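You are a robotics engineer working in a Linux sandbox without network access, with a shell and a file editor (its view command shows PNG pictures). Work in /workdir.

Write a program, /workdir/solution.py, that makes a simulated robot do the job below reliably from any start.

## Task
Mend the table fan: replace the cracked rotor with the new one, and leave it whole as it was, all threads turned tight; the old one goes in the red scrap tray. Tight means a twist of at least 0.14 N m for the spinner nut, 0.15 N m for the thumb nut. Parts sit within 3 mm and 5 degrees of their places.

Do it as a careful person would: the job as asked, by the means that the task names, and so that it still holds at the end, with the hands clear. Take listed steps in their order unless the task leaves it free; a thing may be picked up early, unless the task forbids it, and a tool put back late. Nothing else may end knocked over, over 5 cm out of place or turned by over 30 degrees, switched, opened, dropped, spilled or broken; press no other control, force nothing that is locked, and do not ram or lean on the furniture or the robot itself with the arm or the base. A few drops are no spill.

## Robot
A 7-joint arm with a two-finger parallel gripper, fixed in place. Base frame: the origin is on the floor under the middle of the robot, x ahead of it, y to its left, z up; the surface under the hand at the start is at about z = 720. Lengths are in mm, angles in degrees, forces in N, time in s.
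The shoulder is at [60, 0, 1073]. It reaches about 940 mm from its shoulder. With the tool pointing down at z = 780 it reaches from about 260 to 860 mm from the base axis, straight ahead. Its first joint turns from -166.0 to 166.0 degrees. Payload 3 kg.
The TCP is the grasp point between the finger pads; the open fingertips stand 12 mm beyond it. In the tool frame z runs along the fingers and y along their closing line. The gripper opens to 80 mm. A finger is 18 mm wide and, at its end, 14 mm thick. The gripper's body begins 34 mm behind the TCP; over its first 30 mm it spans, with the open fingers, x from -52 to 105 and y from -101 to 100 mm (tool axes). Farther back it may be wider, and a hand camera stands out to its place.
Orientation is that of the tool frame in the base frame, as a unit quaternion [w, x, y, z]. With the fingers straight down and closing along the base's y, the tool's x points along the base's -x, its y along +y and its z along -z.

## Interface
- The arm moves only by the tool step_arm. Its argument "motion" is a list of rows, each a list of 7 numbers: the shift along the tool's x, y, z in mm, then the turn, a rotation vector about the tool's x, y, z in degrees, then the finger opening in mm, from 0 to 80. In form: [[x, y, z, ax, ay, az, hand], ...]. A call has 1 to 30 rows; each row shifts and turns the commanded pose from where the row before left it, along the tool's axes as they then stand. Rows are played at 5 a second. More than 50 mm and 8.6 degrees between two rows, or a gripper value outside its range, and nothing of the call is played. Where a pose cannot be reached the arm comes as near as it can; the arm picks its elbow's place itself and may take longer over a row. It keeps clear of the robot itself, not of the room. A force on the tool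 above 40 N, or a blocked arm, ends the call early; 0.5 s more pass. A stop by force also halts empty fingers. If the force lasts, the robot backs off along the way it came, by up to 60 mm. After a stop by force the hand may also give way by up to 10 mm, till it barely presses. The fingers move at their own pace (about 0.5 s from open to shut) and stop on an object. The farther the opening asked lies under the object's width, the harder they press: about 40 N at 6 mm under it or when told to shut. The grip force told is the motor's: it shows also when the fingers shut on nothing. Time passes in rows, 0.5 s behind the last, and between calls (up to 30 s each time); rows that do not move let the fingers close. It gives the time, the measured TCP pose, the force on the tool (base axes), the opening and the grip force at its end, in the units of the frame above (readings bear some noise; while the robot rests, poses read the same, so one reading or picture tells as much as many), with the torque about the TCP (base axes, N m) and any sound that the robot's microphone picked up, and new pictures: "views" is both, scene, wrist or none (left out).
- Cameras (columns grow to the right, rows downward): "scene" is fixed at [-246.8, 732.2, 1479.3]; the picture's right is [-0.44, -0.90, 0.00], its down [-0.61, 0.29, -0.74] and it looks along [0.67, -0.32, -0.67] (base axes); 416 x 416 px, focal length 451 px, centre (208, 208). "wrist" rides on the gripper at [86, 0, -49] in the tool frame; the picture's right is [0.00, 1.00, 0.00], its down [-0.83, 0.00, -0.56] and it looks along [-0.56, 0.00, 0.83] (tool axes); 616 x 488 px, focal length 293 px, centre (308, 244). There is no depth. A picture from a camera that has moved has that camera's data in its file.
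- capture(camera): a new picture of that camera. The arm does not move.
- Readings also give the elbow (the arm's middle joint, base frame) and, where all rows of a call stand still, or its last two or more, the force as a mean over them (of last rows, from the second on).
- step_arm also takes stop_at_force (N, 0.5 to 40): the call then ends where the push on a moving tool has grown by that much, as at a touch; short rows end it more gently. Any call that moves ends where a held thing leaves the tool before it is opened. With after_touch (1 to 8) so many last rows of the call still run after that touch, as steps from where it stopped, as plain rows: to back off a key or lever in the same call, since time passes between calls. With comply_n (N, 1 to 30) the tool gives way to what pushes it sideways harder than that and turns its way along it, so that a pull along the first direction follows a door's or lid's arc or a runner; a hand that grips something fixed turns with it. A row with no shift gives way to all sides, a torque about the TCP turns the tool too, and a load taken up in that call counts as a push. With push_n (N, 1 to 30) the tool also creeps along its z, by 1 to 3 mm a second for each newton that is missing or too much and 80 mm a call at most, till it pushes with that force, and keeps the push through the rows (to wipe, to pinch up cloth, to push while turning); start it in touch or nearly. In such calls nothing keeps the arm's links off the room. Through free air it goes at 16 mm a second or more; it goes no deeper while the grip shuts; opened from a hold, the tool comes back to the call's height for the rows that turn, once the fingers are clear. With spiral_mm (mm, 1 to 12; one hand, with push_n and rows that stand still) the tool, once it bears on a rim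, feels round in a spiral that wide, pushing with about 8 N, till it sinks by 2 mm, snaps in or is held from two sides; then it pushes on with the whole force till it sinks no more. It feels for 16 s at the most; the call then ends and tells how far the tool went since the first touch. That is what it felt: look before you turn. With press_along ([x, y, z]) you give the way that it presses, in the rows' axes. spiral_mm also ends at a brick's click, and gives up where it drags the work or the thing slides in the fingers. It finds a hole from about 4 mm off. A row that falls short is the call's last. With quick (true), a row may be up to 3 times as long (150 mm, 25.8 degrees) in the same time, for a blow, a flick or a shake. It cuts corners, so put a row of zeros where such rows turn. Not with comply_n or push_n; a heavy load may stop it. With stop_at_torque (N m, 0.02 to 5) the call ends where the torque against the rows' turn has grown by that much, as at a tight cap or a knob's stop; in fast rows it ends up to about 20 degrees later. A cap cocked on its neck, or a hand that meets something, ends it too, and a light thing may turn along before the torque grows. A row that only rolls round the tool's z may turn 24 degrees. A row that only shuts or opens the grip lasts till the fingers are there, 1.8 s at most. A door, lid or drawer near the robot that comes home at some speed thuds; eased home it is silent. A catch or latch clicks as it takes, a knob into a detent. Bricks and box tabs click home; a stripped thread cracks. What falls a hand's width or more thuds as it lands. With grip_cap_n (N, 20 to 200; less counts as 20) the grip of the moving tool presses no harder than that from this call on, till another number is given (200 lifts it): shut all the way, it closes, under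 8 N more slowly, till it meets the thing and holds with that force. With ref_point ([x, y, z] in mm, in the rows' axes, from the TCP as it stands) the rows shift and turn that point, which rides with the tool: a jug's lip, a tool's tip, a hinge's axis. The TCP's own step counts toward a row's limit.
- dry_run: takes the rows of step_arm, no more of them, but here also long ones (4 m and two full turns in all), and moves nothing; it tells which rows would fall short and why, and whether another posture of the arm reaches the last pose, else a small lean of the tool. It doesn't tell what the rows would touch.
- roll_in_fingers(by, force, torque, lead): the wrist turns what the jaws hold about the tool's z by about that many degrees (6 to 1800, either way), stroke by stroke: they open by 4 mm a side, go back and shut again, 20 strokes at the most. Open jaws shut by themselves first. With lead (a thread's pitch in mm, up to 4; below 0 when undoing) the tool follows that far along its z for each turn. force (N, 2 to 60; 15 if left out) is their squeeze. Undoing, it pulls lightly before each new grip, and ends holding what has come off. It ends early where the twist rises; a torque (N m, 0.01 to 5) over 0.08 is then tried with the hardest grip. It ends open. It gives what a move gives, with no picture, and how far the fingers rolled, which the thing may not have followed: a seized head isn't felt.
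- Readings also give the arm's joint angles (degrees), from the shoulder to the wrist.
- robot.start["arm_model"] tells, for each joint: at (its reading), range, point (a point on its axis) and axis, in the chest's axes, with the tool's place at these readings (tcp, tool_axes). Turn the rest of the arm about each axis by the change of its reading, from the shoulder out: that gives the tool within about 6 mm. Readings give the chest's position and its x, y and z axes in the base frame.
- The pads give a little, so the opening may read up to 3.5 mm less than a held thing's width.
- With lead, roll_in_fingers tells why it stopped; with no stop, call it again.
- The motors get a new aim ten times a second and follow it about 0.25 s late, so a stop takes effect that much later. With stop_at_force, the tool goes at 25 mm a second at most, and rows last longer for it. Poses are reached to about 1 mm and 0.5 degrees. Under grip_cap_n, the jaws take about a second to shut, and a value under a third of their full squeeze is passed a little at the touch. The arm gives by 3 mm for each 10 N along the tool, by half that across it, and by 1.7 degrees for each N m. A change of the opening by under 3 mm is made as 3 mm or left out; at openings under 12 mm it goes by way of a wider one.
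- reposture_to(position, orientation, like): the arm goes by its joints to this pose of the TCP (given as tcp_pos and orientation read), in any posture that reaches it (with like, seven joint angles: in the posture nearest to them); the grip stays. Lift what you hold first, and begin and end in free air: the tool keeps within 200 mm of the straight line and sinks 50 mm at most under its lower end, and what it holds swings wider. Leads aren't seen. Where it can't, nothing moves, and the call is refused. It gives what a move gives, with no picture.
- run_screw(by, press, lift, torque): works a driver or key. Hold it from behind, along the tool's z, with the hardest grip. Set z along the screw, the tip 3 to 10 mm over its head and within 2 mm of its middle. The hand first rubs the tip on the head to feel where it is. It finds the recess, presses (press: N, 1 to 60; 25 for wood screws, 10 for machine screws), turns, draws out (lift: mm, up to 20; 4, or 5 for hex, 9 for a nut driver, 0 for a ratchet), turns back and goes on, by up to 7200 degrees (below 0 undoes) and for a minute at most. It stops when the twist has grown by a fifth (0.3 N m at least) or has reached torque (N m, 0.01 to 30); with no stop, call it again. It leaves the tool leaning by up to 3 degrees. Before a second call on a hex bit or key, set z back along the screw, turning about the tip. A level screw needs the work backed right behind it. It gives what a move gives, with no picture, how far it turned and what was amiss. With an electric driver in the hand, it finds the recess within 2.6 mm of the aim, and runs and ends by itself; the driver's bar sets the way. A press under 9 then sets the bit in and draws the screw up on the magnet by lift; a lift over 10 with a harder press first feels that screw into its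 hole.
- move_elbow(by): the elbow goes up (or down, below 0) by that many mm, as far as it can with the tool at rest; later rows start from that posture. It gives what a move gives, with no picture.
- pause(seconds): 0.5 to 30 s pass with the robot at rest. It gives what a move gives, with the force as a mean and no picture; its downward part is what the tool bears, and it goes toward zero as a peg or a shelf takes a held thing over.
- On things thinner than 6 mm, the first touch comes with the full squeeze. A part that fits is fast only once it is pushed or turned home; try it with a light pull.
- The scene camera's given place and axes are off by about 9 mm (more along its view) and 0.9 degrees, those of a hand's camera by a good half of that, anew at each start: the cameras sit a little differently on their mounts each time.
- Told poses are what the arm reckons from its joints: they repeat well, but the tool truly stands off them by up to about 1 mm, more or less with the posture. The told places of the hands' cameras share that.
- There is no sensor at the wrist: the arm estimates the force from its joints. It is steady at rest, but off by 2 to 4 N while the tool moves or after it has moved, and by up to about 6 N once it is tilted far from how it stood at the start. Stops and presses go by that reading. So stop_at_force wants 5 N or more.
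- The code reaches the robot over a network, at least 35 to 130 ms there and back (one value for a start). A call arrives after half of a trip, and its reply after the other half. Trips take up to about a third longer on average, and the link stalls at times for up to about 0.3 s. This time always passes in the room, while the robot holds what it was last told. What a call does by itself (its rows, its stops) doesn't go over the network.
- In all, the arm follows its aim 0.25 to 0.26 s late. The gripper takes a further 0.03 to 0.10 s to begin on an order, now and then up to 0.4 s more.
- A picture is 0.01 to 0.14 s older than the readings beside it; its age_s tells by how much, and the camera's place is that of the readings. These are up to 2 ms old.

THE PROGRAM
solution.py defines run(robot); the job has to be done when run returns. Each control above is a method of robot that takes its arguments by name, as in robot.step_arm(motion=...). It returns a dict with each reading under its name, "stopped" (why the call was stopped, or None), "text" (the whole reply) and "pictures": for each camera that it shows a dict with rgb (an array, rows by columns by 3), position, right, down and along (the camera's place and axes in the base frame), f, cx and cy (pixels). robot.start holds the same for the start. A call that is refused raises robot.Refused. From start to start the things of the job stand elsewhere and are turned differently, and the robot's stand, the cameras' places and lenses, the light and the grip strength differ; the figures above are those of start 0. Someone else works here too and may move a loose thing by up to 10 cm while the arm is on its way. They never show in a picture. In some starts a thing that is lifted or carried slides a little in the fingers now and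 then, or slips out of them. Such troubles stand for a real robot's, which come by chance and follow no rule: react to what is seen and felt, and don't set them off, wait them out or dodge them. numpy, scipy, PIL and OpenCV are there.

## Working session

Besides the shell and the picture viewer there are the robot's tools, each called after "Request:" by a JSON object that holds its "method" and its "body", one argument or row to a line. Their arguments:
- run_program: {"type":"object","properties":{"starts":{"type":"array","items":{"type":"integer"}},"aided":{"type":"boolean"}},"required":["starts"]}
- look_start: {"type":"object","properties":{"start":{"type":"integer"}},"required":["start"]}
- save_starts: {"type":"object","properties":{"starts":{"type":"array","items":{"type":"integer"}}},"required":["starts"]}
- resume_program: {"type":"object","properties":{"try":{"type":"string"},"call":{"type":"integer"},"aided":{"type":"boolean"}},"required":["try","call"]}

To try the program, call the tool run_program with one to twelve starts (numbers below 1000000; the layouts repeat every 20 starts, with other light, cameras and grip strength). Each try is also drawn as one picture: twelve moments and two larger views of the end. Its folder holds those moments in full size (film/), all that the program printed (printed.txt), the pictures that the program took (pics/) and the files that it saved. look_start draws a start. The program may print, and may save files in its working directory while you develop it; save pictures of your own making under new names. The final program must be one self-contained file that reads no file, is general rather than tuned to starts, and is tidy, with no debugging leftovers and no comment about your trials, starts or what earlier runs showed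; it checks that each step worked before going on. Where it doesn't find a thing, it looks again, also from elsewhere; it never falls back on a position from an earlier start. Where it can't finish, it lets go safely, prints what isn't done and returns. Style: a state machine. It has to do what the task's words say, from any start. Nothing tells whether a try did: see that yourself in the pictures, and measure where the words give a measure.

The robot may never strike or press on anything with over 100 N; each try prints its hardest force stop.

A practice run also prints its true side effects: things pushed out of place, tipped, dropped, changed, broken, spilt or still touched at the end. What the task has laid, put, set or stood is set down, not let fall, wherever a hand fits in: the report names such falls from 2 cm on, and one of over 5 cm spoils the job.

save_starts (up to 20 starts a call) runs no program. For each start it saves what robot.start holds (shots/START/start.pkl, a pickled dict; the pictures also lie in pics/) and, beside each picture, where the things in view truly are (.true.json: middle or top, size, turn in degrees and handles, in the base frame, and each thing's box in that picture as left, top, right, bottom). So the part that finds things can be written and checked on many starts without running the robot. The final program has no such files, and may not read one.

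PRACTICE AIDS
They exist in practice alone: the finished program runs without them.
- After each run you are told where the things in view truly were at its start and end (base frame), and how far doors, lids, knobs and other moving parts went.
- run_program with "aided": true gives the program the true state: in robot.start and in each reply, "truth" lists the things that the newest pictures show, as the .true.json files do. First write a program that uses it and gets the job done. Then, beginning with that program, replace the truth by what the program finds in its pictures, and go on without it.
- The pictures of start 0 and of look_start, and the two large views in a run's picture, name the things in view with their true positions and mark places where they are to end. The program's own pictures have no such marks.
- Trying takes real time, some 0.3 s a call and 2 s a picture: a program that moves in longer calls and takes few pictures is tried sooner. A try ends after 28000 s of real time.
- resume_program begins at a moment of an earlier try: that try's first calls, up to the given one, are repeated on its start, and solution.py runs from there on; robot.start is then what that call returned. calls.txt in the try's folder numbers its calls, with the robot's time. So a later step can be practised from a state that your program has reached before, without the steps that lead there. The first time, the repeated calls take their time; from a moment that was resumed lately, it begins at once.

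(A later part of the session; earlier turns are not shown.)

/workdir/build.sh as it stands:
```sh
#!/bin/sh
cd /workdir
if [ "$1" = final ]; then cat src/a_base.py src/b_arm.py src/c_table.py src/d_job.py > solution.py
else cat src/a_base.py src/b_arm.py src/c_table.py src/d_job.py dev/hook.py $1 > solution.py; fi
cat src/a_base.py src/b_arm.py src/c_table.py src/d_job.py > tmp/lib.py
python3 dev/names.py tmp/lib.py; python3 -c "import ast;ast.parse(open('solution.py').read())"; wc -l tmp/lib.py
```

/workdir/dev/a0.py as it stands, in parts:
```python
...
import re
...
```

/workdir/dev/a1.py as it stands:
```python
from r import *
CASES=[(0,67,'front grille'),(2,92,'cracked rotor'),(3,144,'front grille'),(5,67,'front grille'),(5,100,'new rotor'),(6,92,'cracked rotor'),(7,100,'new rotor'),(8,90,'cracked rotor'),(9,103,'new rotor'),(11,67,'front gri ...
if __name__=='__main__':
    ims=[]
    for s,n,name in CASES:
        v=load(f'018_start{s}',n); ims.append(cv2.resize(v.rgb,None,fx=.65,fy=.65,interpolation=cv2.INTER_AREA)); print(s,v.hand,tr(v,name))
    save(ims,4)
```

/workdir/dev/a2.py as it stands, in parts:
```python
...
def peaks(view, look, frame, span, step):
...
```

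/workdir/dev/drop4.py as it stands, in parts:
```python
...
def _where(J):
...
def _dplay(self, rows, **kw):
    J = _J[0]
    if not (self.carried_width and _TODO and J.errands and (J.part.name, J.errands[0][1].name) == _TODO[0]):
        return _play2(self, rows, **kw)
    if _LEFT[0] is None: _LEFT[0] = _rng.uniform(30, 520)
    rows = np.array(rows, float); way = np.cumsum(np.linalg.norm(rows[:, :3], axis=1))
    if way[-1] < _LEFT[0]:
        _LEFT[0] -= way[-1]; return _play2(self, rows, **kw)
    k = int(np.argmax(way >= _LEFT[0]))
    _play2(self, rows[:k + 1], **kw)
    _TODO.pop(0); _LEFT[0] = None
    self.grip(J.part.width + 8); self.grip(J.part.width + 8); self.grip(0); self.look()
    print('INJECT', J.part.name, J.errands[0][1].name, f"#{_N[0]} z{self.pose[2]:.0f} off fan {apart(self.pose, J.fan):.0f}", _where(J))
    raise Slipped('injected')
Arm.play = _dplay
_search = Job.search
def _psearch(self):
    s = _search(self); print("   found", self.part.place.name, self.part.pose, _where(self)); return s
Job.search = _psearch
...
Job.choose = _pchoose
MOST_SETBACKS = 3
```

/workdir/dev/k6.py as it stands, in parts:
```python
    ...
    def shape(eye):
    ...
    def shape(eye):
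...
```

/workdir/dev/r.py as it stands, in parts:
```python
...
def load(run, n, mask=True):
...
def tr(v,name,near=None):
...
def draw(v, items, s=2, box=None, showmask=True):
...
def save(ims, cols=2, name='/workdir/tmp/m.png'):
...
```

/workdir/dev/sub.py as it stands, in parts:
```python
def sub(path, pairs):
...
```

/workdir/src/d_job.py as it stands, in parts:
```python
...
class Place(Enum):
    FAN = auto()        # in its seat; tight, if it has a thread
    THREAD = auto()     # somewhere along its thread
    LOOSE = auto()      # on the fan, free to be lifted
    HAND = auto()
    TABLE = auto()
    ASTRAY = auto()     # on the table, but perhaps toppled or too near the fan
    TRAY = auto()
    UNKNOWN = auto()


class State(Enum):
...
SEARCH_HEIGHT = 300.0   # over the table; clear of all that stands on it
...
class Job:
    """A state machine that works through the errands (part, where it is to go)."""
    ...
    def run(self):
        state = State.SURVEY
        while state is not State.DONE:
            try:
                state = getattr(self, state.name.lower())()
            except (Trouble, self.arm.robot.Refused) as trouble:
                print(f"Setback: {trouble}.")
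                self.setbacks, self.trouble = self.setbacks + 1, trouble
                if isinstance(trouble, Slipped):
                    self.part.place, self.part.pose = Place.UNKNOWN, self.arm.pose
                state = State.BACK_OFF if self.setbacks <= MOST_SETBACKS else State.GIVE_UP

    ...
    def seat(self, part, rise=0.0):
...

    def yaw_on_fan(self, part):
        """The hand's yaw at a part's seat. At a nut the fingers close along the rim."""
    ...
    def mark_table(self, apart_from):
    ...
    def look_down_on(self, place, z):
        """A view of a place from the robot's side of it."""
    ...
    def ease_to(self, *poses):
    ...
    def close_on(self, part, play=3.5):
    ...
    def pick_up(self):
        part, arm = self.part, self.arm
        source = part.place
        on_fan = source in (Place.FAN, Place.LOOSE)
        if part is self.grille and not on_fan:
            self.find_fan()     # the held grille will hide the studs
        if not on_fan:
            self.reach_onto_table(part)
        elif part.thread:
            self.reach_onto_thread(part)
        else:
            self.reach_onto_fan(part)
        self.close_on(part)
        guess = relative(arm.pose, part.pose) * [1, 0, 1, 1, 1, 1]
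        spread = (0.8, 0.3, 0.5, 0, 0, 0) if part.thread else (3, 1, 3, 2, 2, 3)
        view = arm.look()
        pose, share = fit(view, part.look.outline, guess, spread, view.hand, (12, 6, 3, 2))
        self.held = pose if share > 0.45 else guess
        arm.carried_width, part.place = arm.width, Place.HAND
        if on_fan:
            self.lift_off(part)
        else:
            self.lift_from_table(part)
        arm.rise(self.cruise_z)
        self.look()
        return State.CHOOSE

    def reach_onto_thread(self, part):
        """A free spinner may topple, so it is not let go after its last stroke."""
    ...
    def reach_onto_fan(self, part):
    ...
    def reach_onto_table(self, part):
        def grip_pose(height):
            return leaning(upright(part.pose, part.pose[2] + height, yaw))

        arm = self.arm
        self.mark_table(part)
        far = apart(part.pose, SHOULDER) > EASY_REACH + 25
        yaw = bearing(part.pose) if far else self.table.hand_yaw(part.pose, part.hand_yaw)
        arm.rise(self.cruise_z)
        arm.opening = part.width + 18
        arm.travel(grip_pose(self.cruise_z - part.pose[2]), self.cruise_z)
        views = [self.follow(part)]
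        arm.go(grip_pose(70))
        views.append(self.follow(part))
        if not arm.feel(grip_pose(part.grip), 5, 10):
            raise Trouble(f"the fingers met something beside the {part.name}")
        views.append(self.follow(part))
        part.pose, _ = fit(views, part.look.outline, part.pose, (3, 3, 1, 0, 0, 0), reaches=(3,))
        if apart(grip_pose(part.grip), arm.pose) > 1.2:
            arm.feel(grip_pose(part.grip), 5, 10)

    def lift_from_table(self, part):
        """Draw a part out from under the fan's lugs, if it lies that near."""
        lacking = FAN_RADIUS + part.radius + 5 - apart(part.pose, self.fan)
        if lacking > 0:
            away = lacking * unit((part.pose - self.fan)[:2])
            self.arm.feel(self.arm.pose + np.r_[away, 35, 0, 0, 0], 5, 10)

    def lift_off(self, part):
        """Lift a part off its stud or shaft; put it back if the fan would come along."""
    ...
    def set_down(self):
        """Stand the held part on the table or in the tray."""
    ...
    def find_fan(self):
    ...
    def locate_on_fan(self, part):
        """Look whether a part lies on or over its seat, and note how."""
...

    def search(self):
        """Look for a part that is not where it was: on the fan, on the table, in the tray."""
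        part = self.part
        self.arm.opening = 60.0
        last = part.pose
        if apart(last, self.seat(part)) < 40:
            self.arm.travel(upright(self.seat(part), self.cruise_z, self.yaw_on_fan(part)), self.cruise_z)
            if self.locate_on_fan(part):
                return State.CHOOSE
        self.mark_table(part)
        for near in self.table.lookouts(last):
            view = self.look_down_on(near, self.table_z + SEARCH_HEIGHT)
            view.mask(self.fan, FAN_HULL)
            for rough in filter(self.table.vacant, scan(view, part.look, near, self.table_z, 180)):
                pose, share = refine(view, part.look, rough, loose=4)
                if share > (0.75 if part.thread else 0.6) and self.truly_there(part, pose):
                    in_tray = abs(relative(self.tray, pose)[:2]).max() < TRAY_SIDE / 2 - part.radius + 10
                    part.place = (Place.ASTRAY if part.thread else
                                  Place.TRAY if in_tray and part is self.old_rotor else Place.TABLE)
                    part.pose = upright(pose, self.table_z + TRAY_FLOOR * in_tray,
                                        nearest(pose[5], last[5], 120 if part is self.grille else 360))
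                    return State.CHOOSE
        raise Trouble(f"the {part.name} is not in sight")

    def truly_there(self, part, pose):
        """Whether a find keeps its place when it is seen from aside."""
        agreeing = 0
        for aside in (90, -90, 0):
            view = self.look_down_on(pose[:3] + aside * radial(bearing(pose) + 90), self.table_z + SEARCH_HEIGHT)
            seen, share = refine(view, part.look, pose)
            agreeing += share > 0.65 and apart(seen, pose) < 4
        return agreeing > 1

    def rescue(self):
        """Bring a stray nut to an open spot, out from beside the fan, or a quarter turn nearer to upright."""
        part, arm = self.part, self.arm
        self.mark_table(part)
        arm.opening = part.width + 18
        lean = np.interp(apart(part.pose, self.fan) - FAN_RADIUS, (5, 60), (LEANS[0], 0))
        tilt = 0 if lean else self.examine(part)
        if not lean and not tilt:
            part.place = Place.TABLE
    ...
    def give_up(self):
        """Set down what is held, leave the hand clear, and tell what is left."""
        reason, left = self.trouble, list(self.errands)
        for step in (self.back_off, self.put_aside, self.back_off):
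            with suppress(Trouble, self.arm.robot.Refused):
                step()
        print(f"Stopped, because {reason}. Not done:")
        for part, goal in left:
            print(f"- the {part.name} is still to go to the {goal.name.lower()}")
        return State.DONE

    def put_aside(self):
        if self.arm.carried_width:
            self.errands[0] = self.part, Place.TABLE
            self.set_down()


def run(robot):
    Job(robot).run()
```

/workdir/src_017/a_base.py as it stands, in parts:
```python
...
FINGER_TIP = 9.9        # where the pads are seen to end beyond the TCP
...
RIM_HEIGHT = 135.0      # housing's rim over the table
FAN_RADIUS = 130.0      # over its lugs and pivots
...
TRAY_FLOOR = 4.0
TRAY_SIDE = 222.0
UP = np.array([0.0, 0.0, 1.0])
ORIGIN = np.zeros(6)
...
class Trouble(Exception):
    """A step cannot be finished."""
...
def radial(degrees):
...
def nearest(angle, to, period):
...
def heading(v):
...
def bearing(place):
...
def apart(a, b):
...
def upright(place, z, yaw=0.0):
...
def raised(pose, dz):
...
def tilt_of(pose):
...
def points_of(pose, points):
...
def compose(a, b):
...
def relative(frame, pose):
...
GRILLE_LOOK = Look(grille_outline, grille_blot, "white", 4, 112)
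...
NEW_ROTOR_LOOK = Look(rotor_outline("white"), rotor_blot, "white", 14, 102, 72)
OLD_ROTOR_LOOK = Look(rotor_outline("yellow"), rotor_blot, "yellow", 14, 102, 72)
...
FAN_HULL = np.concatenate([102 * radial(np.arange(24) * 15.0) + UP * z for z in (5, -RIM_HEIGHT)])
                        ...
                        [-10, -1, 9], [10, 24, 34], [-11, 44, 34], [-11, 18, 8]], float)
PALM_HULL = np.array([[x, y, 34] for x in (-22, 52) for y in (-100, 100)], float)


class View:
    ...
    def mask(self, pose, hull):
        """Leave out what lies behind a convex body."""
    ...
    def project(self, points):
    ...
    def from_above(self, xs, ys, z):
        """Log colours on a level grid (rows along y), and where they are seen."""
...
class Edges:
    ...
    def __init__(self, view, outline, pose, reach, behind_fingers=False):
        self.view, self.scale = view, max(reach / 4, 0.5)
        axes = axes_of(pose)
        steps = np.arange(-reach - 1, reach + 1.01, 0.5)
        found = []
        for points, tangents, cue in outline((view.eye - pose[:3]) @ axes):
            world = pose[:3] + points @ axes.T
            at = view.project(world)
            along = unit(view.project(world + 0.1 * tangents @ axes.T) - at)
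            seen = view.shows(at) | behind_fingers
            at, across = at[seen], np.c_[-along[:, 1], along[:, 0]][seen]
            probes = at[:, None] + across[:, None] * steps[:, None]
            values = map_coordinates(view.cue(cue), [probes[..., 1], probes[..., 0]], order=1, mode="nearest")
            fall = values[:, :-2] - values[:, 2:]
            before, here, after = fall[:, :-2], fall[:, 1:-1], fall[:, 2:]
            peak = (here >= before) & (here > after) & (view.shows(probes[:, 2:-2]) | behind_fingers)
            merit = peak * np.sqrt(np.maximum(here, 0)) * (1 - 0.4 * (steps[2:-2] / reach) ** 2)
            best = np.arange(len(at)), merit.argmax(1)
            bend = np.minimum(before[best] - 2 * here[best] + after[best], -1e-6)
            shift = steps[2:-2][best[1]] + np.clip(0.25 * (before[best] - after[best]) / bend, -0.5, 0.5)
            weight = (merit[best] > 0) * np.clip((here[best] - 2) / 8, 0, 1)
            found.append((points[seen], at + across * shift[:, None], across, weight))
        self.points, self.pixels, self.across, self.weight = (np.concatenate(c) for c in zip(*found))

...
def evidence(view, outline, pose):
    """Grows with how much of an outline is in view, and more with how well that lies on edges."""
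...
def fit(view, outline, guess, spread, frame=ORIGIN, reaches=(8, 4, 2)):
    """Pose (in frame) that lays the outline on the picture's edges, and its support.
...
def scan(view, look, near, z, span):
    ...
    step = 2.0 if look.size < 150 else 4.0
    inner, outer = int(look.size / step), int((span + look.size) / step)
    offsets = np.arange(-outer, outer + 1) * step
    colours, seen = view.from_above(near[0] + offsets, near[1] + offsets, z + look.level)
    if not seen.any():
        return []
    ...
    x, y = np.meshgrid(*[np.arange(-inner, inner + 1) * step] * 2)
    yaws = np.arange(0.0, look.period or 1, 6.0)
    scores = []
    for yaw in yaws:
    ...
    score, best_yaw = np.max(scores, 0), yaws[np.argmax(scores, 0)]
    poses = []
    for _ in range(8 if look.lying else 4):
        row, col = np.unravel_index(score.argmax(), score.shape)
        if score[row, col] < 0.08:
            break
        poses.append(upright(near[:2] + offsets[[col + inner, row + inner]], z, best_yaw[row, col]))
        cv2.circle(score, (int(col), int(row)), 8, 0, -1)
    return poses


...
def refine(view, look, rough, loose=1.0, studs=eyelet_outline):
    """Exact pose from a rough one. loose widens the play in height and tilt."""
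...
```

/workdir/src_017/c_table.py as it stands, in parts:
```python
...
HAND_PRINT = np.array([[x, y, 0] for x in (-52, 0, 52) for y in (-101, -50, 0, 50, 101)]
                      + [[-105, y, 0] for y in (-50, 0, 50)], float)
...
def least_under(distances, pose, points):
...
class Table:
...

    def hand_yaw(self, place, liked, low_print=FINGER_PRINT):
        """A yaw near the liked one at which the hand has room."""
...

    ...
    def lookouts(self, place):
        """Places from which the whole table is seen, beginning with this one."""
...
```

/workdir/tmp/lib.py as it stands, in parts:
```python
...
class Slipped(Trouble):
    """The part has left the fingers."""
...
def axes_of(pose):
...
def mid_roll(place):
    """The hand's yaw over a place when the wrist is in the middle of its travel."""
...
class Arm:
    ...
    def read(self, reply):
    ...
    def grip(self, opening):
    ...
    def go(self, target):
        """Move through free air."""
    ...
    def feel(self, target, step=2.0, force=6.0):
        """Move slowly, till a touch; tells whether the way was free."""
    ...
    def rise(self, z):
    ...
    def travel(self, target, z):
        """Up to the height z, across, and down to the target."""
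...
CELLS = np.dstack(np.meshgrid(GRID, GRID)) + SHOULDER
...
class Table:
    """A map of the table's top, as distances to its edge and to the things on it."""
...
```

```bash
cd /workdir && awk '/^GIVE_UP/{p=1} p' runs/018_start7/log.txt | cut -c1-200 | head -40; grep -n "from_above\|scan(" src/*.py
```

```text
GIVE_UP #363 rt3811 new rotor HAND > TABLE
BACK_OFF #363 rt3811 new rotor HAND > TABLE
  #364 738s 5rf [314.4 395.7 919.9 -15.5  -3.8 106.6] F [-0.7  1.0  0.7] Tz0.14 w41.4 ff36.3 T(249 461 b843 y-130 t7) 
  #365 739s 1r [313.7 395.6 947.7 -15.5  -3.8 106.6] F [0.2 1.2 1.7] Tz-0.29 w41.4 ff35.8 T(249 461 b843 y-130 t7) 
SET_DOWN #365 rt3824 new rotor HAND > TABLE
  #366 740s 1r [313.7 395.6 950.4 -15.4  -3.9 106.6] F [-0.4  1.2  1.2] Tz-0.03 w41.4 ff36.1 T(249 461 b843 y-130 t7) 
  #367 744s 9r [ 90.0 672.4 949.6 -33.6 -11.1 106.8] F [-0.7  0.6  0.8] Tz0.19 w41.4 ff36.5 T(249 461 b843 y-130 t7) 
  #368 744s 1r [ 87.7 671.8 950.2 -33.6 -11.1 106.8] F [-1.7  1.2 -0.1] Tz0.15 w41.4 ff35.6 T(249 461 b843 y-130 t7) 
  #369 746s 4r [ 84.9 677.7 845.8 -33.7 -10.8 106.4] F [-1.4 -1.0  2.9] Tz0.05 w41.4 ff36.0 T(249 461 b843 y-130 t7) 
  #370 747s LOOK137 [ 84.9 677.3 846.7 -33.8 -10.8 106.5] F [-0.9 -0.6  2.8] Tz0.17 w41.4 ff36.1 T(249 461 b843 y-130 t7) 
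      fit look  [ 17.1   0.2 -33.1   0.7 -35.7  10.7] 0.84
      fit look  [ 17.1   0.2 -33.1   0.7 -35.7  10.7] 0.84
  #371 749s 17rf [ 84.6 677.0 812.2 -33.6 -10.9 106.5] F [-0.5  1.0  2.1] Tz0.01 w41.4 ff35.9 T(249 461 b843 y-130 t7) 
  #373 758s 41rf [ 84.7 674.1 766.5 -33.3 -11.0 106.5] F [1.6 2.0 0.3] Tz-0.16 w41.4 ff35.7 T(249 461 b843 y-130 t7) 
  #374 759s LOOK138 [ 84.7 674.1 766.6 -33.3 -11.0 106.5] F [1.5 2.1 0.5] Tz-0.16 w41.4 ff36.1 T(249 461 b843 y-130 t7) 
      fit look  [ 16.7   0.4 -33.6   0.8 -35.8  10.7] 0.97
      fit look  [ 16.7   0.4 -33.6   0.8 -35.7  10.7] 0.97
  #375 760s 11rf [ 84.7 674.1 766.6 -33.3 -11.0 106.5] F [1.6 2.0 0.4] Tz-0.16 w41.4 ff36.5 T(249 461 b843 y-130 t7) 
  #376 761s LOOK139 [ 84.7 674.1 766.6 -33.3 -11.0 106.5] F [1.5 2.0 0.4] Tz-0.16 w41.4 ff35.7 T(249 461 b843 y-130 t7) 
      fit look  [ 16.6   0.4 -33.6   0.8 -35.8  10.7] 0.97
      fit look  [ 16.7   0.4 -33.6   0.8 -35.8  10.7] 0.97
!! set_down: Trouble the new rotor met something on its way down
BACK_OFF #376 rt3930 new rotor HAND > TABLE
  #377 762s 5rf [ 84.5 674.1 792.0 -33.2 -11.0 106.5] F [-0.5  0.8  1.9] Tz-0.02 w41.4 ff36.1 T(249 461 b843 y-130 t7) 
  #378 764s 4r [ 84.7 673.3 947.9 -33.4 -11.1 106.5] F [-1.3 -0.1  3.6] Tz0.08 w41.4 ff35.7 T(249 461 b843 y-130 t7) 
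src/a_base.py:423:    def from_above(self, xs, ys, z):
src/a_base.py:520:def scan(view, look, near, z, span):
src/a_base.py:525:    colours, seen = view.from_above(near[0] + offsets, near[1] + offsets, z + look.level)
src/a_base.py:576:    fits = [refine(view, look, rough, **options) for rough in scan(view, look, near, z, span)]
src/c_table.py:32:        colours, seen = view.from_above(*(SHOULDER[:, None] + GRID), z)
src/d_job.py:704:            tries = [rough for rise in (0, part.entry) for rough in scan(view, part.look, seat, seat[2] + rise, 10)[:1]]
src/d_job.py:729:            for rough in filter(self.table.vacant, scan(view, part.look, near, self.table_z, 180)):
```

```bash
cd /workdir && python3 - <<'E'
import sys; sys.path.insert(0,'dev')
from sub import sub
sub('src/a_base.py', [
('''    def from_above(self, xs, ys, z):
        """Log colours on a level grid (rows along y), and where they are seen."""
        x, y = np.meshgrid(xs, ys)
        pixels = np.clip(self.project(np.dstack([x, y, np.full_like(x, z)])), -9, 9999).astype(np.float32)
''','''    def from_above(self, xs, ys, z, frame=ORIGIN):
        """Log colours on a grid that is level in the frame (rows along y), and where they are seen."""
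        x, y = np.meshgrid(xs, ys)
        grid = points_of(frame, np.dstack([x, y, np.full_like(x, z)]))
        pixels = np.clip(self.project(grid), -9, 9999).astype(np.float32)
'''),
('''def scan(view, look, near, z, span):
    """Rough poses, best first, for a thing standing at height z within span of a place."""
    step = 2.0 if look.size < 150 else 4.0
''','''def peaks(view, look, frame, span, coarse=1):
    """Rough poses and their scores, best first, for a thing level in a frame within span of its origin."""
    step = coarse * (2.0 if look.size < 150 else 4.0)
'''),
("view.from_above(near[0] + offsets, near[1] + offsets, z + look.level)","view.from_above(offsets, offsets, look.level, frame)"),
("look.period or 1, 6.0)","look.period or 1, coarse * 6.0)"),
('''    poses = []
    for _ in range(8 if look.lying else 4):
''','''    found = []
    for _ in range(8 if look.lying else 4):
'''),
('''        poses.append(upright(near[:2] + offsets[[col + inner, row + inner]], z, best_yaw[row, col]))
        cv2.circle(score, (int(col), int(row)), 8, 0, -1)
    return poses
''','''        pose = upright(offsets[[col + inner, row + inner]], 0, best_yaw[row, col])
        found.append((compose(frame, pose), score[row, col]))
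        cv2.circle(score, (int(col), int(row)), 8, 0, -1)
    return found


def scan(view, look, near, z, span):
    """Rough poses, best first, for a thing standing at height z within span of a place."""
    return [pose for pose, _ in peaks(view, look, upright(near, z), span)]


def scan_askew(view, look, near, z, span):
    """The same for a wide part that may lie at a slant and on other things, the fan included."""
    found = [(pose, score) for rise in range(-45, 200, 15) for slant in SLANTS
             for pose, score in peaks(view, look, np.r_[near[:2], z + rise, slant, 0], span, coarse=2)[:2]
             if 0.7 * look.size * np.sin(np.radians(tilt_of(pose))) - 13 < pose[2] - z < RIM_HEIGHT + 30]
    return [pose for pose, _ in sorted(found, key=lambda f: -f[1])[:12]]


def right_colour(view, look, pose):
    """The two rotors have one shape; only the cracked one is yellow."""
    offsets = np.arange(-look.size, look.size, 4.0)
    colours, seen = view.from_above(offsets, offsets, look.level, pose)
    x, y = np.meshgrid(offsets, offsets)
    colours = colours[seen & (look.blot(np.hypot(x, y), heading([x, y])) > 0)]
    return len(colours) > 0 and (np.median(colours[:, 1] - colours[:, 2]) > 0.32) == (look.cue == "yellow")
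'''),
('''PALM_HULL = np.array([[x, y, 34] for x in (-22, 52) for y in (-100, 100)], float)
''','''PALM_HULL = np.array([[x, y, 34] for x in (-22, 52) for y in (-100, 100)], float)
SLANTS = [15 * ring * radial(angle)[:2] for ring in range(5) for angle in np.linspace(0, 360, 6 * ring or 1, False)]
'''),
])
sub('src/c_table.py', [
('''    ASTRAY = auto() ''' if False else '''    def hand_yaw(self, place''','''    def room_round(self, hand):
        """How far the hand's body, at any pose, keeps off the fan, the unknown and what lies low."""
        body = HAND_PRINT + 34 * UP
        points = points_of(hand, body)
        over_rim = points[:, 2] - self.fan[2]
        return min(np.maximum(apart(points, self.fan) - FAN_RADIUS, over_rim - 12).min(),
                   over_rim.min() + RIM_HEIGHT - 40, least_under(self.to_unknown, hand, body))

    def hand_yaw(self, place'''),
])
sub('src/d_job.py', [
('''    TRAY = auto()
    UNKNOWN''','''    ASKEW = auto()      # a wide part that lies at a slant or on other things
    TRAY = auto()
    UNKNOWN'''),
("self.part.place, self.part.pose = Place.UNKNOWN, self.arm.pose","self.part.place, self.part.pose = Place.UNKNOWN, compose(self.arm.pose, self.held)"),
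('''        source = part.place
        on_fan = source in (Place.FAN, Place.LOOSE)
        if part is self.grille and not on_fan:
            self.find_fan()     # the held grille will hide the studs
        if not on_fan:
            self.reach_onto_table(part)
        elif part.thread:
            self.reach_onto_thread(part)
        else:
            self.reach_onto_fan(part)
        self.close_on(part)
''','''        if part.place is Place.TABLE:
            reach, lift = self.reach_onto_table, self.lift_from_table
        elif part.place is Place.ASKEW:
            reach, lift = self.reach_along_axis, self.lift_and_level
        else:
            reach, lift = self.reach_onto_thread if part.thread else self.reach_onto_fan, self.lift_off
        reach(part)
        self.close_on(part)
'''),
('''        if on_fan:
            self.lift_off(part)
        else:
            self.lift_from_table(part)
        arm.rise(self.cruise_z)
''','''        lift(part)
        arm.rise(self.cruise_z)
'''),
('''        arm = self.arm
        self.mark_table(part)
        far =''','''        arm = self.arm
        if part is self.grille:
            self.find_fan()     # the held grille will hide the studs
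        self.mark_table(part)
        far ='''),
('''    def lift_from_table(self, part):
''','''    def reach_along_axis(self, part):
        def grip_pose(height, yaw):
            return compose(part.pose, upright(ORIGIN, height, yaw - part.pose[5]))

        def room(yaw):
            return self.table.room_round(grip_pose(part.grip, yaw))

        middle = mid_roll(part.pose)
        yaw = max(middle + np.arange(-140, 141, 20), key=lambda each: min(room(each), 25) - abs(each - middle) / 20)
        if room(yaw) <= 0:
            raise Trouble(f"the hand has no room at the {part.name}")
        self.arm.opening = part.width + 18
        self.arm.travel(upright(grip_pose(130, yaw), self.table_z + SEARCH_HEIGHT, yaw), 0)
        part.place, views = Place.UNKNOWN, []
        for height in (130, 75, part.grip):
            self.ease_to(grip_pose(height, yaw))
            views.append(self.look())
            part.pose, share = fit(views, part.look.outline, part.pose, (3, 3, 3, 2, 2, 2))
            if share < 0.5:
                raise Trouble(f"the {part.name} is not seen where it was")
        self.ease_to(grip_pose(part.grip, yaw))

    def lift_and_level(self, part):
        """Lift a part that lay askew. It is to rest on the table before it goes on the fan."""
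        arm = self.arm
        if not arm.feel(raised(arm.pose, 60), 5, 12):
            arm.grip(part.width + 18)
            part.place = Place.UNKNOWN
            raise Trouble(f"the {part.name} is caught on something")
        if self.errands[0][1] is Place.FAN:
            self.errands.insert(0, (part, Place.TABLE))
        arm.rise(self.cruise_z + part.radius * np.sin(np.radians(tilt_of(arm.pose))))
        arm.go(upright(arm.pose, arm.pose[2], arm.pose[5]))

    def lift_from_table(self, part):
'''),
('''        for step in (self.back_off, self.put_aside, self.back_off):''','''        for step in (self.back_off, self.put_aside, self.let_go, self.back_off):'''),
('''            self.set_down()

''','''            self.set_down()

    def let_go(self):
        """Lower what is still held till it bears on something, and open."""
        if self.arm.carried_width:
            self.arm.feel(raised(self.arm.pose, self.table_z + FINGER_TIP - self.arm.pose[2]), 2, 8)
            self.arm.grip(self.part.width + 14)

'''),
])
s=open('src/d_job.py').read()
a=s.index('    def search(self):'); b=s.index('    def rescue(self):')
s=s[:a]+'''    def search(self):
        """Look for a part that is not where it was: over its seat, then all over the table."""
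        part = self.part
        self.arm.opening = 60.0
        if apart(part.pose, self.seat(part)) < 40:
            z = self.cruise_z + (0 if part.thread else 30)
            self.arm.travel(upright(self.seat(part), z, self.yaw_on_fan(part)), z)
            if self.locate_on_fan(part):
                return State.CHOOSE
        self.mark_table(part)
        locate = self.locate_small if part.thread else self.locate_wide
        if not any(locate(part, near) for near in self.table.lookouts(part.pose)):
            raise Trouble(f"the {part.name} is not in sight")
        return State.CHOOSE

    def views_from_aside(self, pose):
        return [self.look_down_on(pose[:3] + aside * radial(bearing(pose) + 90), self.table_z + SEARCH_HEIGHT)
                for aside in (90, -90, 0)]

    def locate_small(self, part, near):
        """Look for a nut round a place. A find has to keep its place when it is seen from aside."""
        view = self.look_down_on(near, self.table_z + SEARCH_HEIGHT)
        view.mask(self.fan, FAN_HULL)
        for rough in filter(self.table.vacant, scan(view, part.look, near, self.table_z, 180)):
            pose, share = refine(view, part.look, rough)
            if share > 0.75:
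                again = [refine(other, part.look, pose) for other in self.views_from_aside(pose)]
                if sum(share > 0.65 and apart(seen, pose) < 4 for seen, share in again) > 1:
                    part.place, part.pose = Place.ASTRAY, pose
                    return True
        return False

    def locate_wide(self, part, near):
        """Look for the grille or a rotor round a place, and note how it lies."""
        view, look = self.look_down_on(near, self.table_z + SEARCH_HEIGHT), part.look
        roughs = scan(view, look, near, self.table_z, 180) + scan_askew(view, look, near, self.table_z, 150)
        fits = [refine(view, look, rough, loose=30) for rough in roughs]
        poses = [pose for pose, share in fits if share > 0.55 and right_colour(view, look, pose)]
        if not poses:
            return False
        pose = max(poses, key=lambda each: evidence(view, look.outline, each))
        pose, share = fit([view] + self.views_from_aside(pose), look.outline, pose, (5, 5, 8, 4, 4, 3))
        if share < 0.6:
            return False
        pose[5] = nearest(pose[5], part.pose[5], look.period or 120)
        floor = self.table_z + TRAY_FLOOR * (abs(relative(self.tray, pose)[:2]).max() < TRAY_SIDE / 2)
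        level = tilt_of(pose) < 1.5 and abs(pose[2] - floor) < 2
        part.place, part.pose = (Place.TABLE, upright(pose, floor, pose[5])) if level else (Place.ASKEW, pose)
        return True

'''+s[b:]
open('src/d_job.py','w').write(s)
E
./build.sh; cd dev; cat > a4.py <<'E'
from r import *
from a1 import CASES
from a0 import searches
import time
from multiprocessing import Pool
cv2.setNumThreads(1)
LOOKS={'front grille':GRILLE_LOOK,'cracked rotor':OLD_ROTOR_LOOK,'new rotor':NEW_ROTOR_LOOK}
MORE=[(1,68,'front grille'),(1,94,'cracked rotor'),(1,103,'new rotor'),(3,103,'new rotor'),(6,66,'front grille'),(7,90,'cracked rotor'),(1,94,'new rotor'),(1,103,'cracked rotor')]
def job(case):
    s,n,name=case; run=f'018_start{s}'; v=load(run,n); look=LOOKS[name]; t0=time.process_time()
    near=v.hand[:3]+30*radial(bearing(v.hand))
    roughs=scan(v,look,near,720,180)+scan_askew(v,look,near,720,150)
    fits=[refine(v,look,r,loose=30) for r in roughs]
    poses=[p for p,sh in fits if sh>.55 and right_colour(v,look,p)]
    T=tr(v,name); txt=f'{s} {name} T{T and (T["handles"][0],T["tilt"])} {time.process_time()-t0:.0f}s shares {[round(float(f[1]),2) for f in fits]} kept {len(poses)}'
    if not poses: return txt,None
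    p=max(poses,key=lambda p:evidence(v,look.outline,p))
    vs=[v]+[load(run,n+k) for k in (1,2,3)]
    q,sh=fit(vs,look.outline,p,(5,5,8,4,4,3))
    txt+=f'\n     {p} -> {q} {sh:.2f} handle {points_of(q,[0,0,31.5])} tilt {tilt_of(q):.1f}'
    return txt,cv2.resize(draw(v,[(look.outline,q)],2,showmask=False),None,fx=.33,fy=.33,interpolation=cv2.INTER_AREA)
if __name__=='__main__':
    R=Pool(2).map(job,CASES+MORE,1)
    for t,_ in R: print(t)
    save([i for _,i in R if i is not None],4)
E
OMP_NUM_THREADS=1 OPENBLAS_NUM_THREADS=1 python3 a4.py
```

```text
longest line 120
1710 tmp/lib.py
0 front grille T([239.0, 596.0, 771.0], 11) 10s shares [0.93, 0.34, 0.08, 0.36, 0.94, 0.41, 0.94, 0.93, 0.94, 0.94, 0.37, 0.93, 0.35, 0.29, 0.93, 0.94] kept 9
     [242.3 601.3 740.5   9.5  -5.6  44.9] -> [242.5 601.5 740.3   9.7  -5.8  44.9] 0.96 handle [239.3 596.2 771.2] tilt 11.3
2 cracked rotor T([548.0, 444.0, 869.0], 35) 9s shares [0.05, 0.13, 0.15, 0.08, 0.1, 0.11, 0.96, 0.96, 0.15, 0.05, 0.24, 0.26, 0.15, 0.2, 0.19, 0.25] kept 2
     [556.6 426.9 845.2 -30.9 -16.9  15.4] -> [557.1 427.3 844.2 -30.6 -17.0  15.4] 0.89 handle [548.4 443.1 870.0] tilt 35.0
3 front grille T([373.0, 537.0, 821.0], 58) 9s shares [0.13, 0.27, 0.23, 0.18, 0.88, 0.37, 0.22, 0.88, 0.45, 0.21, 0.4, 0.2, 0.22, 0.22, 0.33, 0.41] kept 2
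     [390.9 516.5 804.1 -43.6 -38.1  56.5] -> [391.2 516.6 803.6 -43.5 -38.1  56.4] 0.90 handle [373.6 536.7 820.4] tilt 57.8
5 front grille T([81.0, 644.0, 763.0], 6) 8s shares [0.98, 0.98, 0.19, 0.11, 0.98, 0.98, 0.98, 0.98, 0.98, 0.31, 0.98, 0.32, 0.34, 0.98, 0.29, 0.34] kept 9
     [ 84.1 644.8 733.1   2.2  -5.9  44.6] -> [ 84.0 644.9 732.7   2.4  -5.9  44.6] 0.98 handle [ 80.8 643.6 764.0] tilt 6.3
5 new rotor T([226.0, 591.0, 752.0], 3) 10s shares [0.92, 0.92, 0.22, 0.93, 0.93, 0.92, 0.94, 0.94, 0.93, 0.92, 0.92, 0.92, 0.93, 0.39, 0.94, 0.27] kept 13
     [227.2 588.7 726.4  -2.0  -2.0  43.7] -> [227.6 589.4 723.5  -0.9  -2.4  43.7] 0.91 handle [226.3 589.9 754.9] tilt 2.6
6 cracked rotor T([755.0, 319.0, 733.0], 162) 8s shares [0.3, 0.22, 0.12, 0.21, 0.21, 0.12, 0.24, 0.24, 0.07, 0.26, 0.21, 0.1, 0.12, 0.19, 0.29, 0.19] kept 0
7 new rotor T([258.0, 463.0, 885.0], 5) 9s shares [0.35, 0.32, 0.3, 0.15, 1.0, 1.0, 1.0, 1.0, 0.56, 1.0, 1.0, 0.47, 1.0, 1.0, 0.32, 0.28] kept 9
     [256.2 463.9 854.8   3.7   2.9  27.0] -> [256.7 464.7 853.8   3.9   2.9  27.0] 0.98 handle [258.2 462.5 885.2] tilt 4.8
8 cracked rotor T([495.0, 416.0, 884.0], 8) 11s shares [0.25, 0.2, 0.21, 0.17, 0.99, 0.99, 0.99, 0.99, 0.99, 0.99, 0.99, 0.99, 0.99, 0.99, 0.99, 0.21] kept 11
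     [498.5 411.1 854.7  -5.4  -5.6   3.1] -> [498.6 411.6 853.9  -5.0  -5.7   3.1] 0.98 handle [495.5 414.4 885.1] tilt 7.6
9 new rotor T([397.0, 380.0, 842.0], 115) 10s shares [0.17, 0.2, 0.17, 0.2, 0.21, 0.21, 0.2, 0.26, 0.15, 0.29, 0.22, 0.22, 0.26, 0.19, 0.23, 0.28] kept 0
11 front grille T([284.0, 402.0, 882.0], 11) 9s shares [0.41, 0.45, 0.23, 0.22, 0.94, 0.34, 0.33, 0.45, 0.42, 0.39, 0.34, 0.94, 0.33, 0.29, 0.31, 0.33] kept 2
     [288.4 399.2 850.8  -5.1  -9.6  53.0] -> [288.5 399.3 850.7  -5.1  -9.6  52.9] 0.96 handle [283.3 402.1 881.6] tilt 10.9
13 new rotor T([398.0, 388.0, 865.0], 30) 9s shares [0.24, 0.24, 0.24, 0.25, 0.97, 0.97, 0.97, 0.85, 0.97, 0.97, 0.97, 0.97, 0.97, 0.97, 0.35, 0.36] kept 10
     [386.6 398.6 838.0  22.6  18.9  61.2] -> [387.2 399.2 837.0  22.6  18.7  61.1] 0.96 handle [397.0 387.3 864.5] tilt 29.4
14 new rotor T([317.0, 452.0, 884.0], 8) 9s shares [0.24, 0.28, 0.17, 0.26, 0.99, 0.99, 0.99, 0.99, 0.99, 0.6, 0.99, 0.99, 0.26, 0.26, 0.99, 0.99] kept 10
     [312.7 453.5 854.4   4.2   6.6  51.4] -> [313.0 454.3 853.4   4.6   6.3  51.5] 0.95 handle [316.4 451.8 884.6] tilt 7.8
1 front grille T([213.0, 588.0, 752.0], 0) 7s shares [0.98, 0.17, 0.09, 0.12, 0.98, 0.98, 0.98, 0.98, 0.98, 0.98, 0.98, 0.98, 0.98, 0.98, 0.23, 0.24] kept 11
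     [212.8 587.9 721.4  -0.1   0.1  48.4] -> [212.8 587.9 721.0  -0.0   0.0  48.4] 0.99 handle [212.8 587.9 752.5] tilt 0.1
1 cracked rotor T([593.0, 158.0, 755.0], 0) 9s shares [1.0, 1.0, 1.0, 1.0, 1.0, 1.0, 1.0, 1.0, 1.0, 1.0, 1.0, 1.0, 1.0, 1.0, 1.0, 1.0] kept 16
     [591.9 158.0 726.5   0.1  -0.1  25.7] -> [592.3 158.0 725.6   0.1  -0.3  25.7] 1.00 handle [592.2 158.0 757.1] tilt 0.3
1 new rotor T([34.0, 549.0, 751.0], 0) 10s shares [1.0, 1.0, 0.22, 0.28, 1.0, 1.0, 1.0, 1.0, 1.0, 1.0, 1.0, 1.0, 1.0, 0.35, 1.0, 1.0] kept 13
     [ 34.3 547.9 722.4   0.3  -0.1  23.2] -> [ 34.3 548.3 721.6   0.5   0.1  23.2] 0.99 handle [ 34.4 548.1 753.1] tilt 0.5
3 new rotor T([334.0, 647.0, 751.0], 0) 10s shares [1.0, 1.0, 1.0, 1.0, 1.0, 1.0, 1.0, 1.0, 1.0, 1.0, 1.0, 1.0, 0.39, 1.0, 1.0, 1.0] kept 15
     [333.3 646.7 722.2   0.1  -0.1   6.7] -> [333.5 646.9 721.4   0.2  -0.2   6.7] 1.00 handle [333.4 646.8 752.9] tilt 0.3
6 front grille T([253.0, 484.0, 754.0], 1) 9s shares [0.99, 0.07, 0.18, 0.16, 0.99, 0.99, 0.99, 0.99, 0.99, 0.99, 0.99, 0.99, 0.34, 0.99, 0.99, 0.99] kept 12
     [252.3 482.8 723.2  -1.1   0.1  54.9] -> [252.2 483.2 722.2  -1.0   0.1  54.9] 1.00 handle [252.3 483.8 753.7] tilt 1.0
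7 cracked rotor T([478.0, 221.0, 755.0], 0) 8s shares [1.0, 1.0, 1.0, 1.0, 1.0, 1.0, 1.0, 1.0, 1.0, 1.0, 1.0, 1.0, 0.37, 1.0, 0.27, 1.0] kept 14
     [477.5 220.6 726.3   0.1  -0.2  41.8] -> [477.7 220.8 725.4   0.3  -0.4  41.9] 1.00 handle [477.5 220.7 756.8] tilt 0.5
1 new rotor T([34.0, 549.0, 751.0], 0) 9s shares [1.0, 0.19, 0.11, 0.12, 0.17, 0.13, 0.11, 0.14, 0.14, 0.16, 0.13, 0.1, 0.1, 0.13, 0.13, 0.13] kept 0
1 cracked rotor T([593.0, 158.0, 755.0], 0) 8s shares [0.92, 0.13, 0.07, 0.92, 0.92, 0.92, 0.92, 0.28, 0.92, 0.92, 0.92, 0.92, 0.29, 0.15, 0.27, 0.25] kept 0
```

```bash
cd /workdir && python3 - <<'E'
import sys; sys.path.insert(0,'dev')
from sub import sub
sub('src/d_job.py', [("level = tilt_of(pose) < 1.5 and abs(pose[2] - floor) < 2\n","level = tilt_of(pose) < 0.8 and abs(pose[2] - floor) < 2.5\n")])
sub('dev/drop4.py', [("MOST_SETBACKS = 3","""MOST_SETBACKS = 3
_give_up = Job.give_up
def _quiet(self):
    import io, contextlib
    with contextlib.redirect_stdout(io.StringIO()): s = _give_up(self)
    print('GAVE UP'); return s
Job.give_up = _quiet
_look_outs = Table.lookouts
Table.lookouts = lambda self, place: _look_outs(self, place)[:7]"""),
("    raise Slipped('injected')","    J.setbacks = 0\n    raise Slipped('injected')"),
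("""    s = _search(self); print("   found", self.part.place.name, self.part.pose, _where(self)); return s""",
 """    s = _search(self); print("   found", self.part.place.name, self.part.pose); return s""")])
E
./build.sh dev/drop4.py; python3 - <<'E'
import sys; sys.path.insert(0,'/workdir/tmp')
from lib import *
# smoke test of the new geometry
class T: pass
t=Table.__new__(Table); t.fan=np.array([484,442,855,0,0,45.]); t.to_unknown=np.full(CELLS.shape[:2],200,np.float32)
for pose in ([391.2,516.6,803.6,-43.5,-38.1,56.4],[517,390,844.2,-30.6,-17,15.4],[242.5,601.5,740.3,9.7,-5.8,44.9],[449,470,837,22.6,18.7,61.1]):
    pose=np.array(pose); m=mid_roll(pose)
    g=lambda yaw: compose(pose,upright(ORIGIN,38,yaw-pose[5]))
    print(round(m),round(heading(axes_of(pose)[:,2])),[(round(y),round(t.room_round(g(y)))) for y in m+np.arange(-140,141,20)])
E
```

```text
longest line 120
1710 tmp/lib.py
102 131 [(-38, -13), (-18, -16), (2, -12), (22, -13), (42, -4), (62, -14), (82, -11), (102, 2), (122, 24), (142, 21), (162, 0), (182, -12), (202, -13), (222, -4), (242, -14)]
85 119 [(-55, -27), (-35, -31), (-15, -26), (5, -29), (25, -24), (45, -28), (65, -28), (85, -21), (105, -6), (125, 0), (145, -16), (165, -26), (185, -29), (205, -24), (225, -28)]
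118 -121 [(-22, 30), (-2, 29), (18, 29), (38, 28), (58, 30), (78, 28), (98, 29), (118, 29), (138, 30), (158, 30), (178, 29), (198, 30), (218, 34), (238, 40), (258, 35)]
95 -50 [(-45, 2), (-25, -12), (-5, -20), (15, -23), (35, -18), (55, -22), (75, -22), (95, -24), (115, -23), (135, -21), (155, -24), (175, -21), (195, -23), (215, -18), (235, -22)]
```

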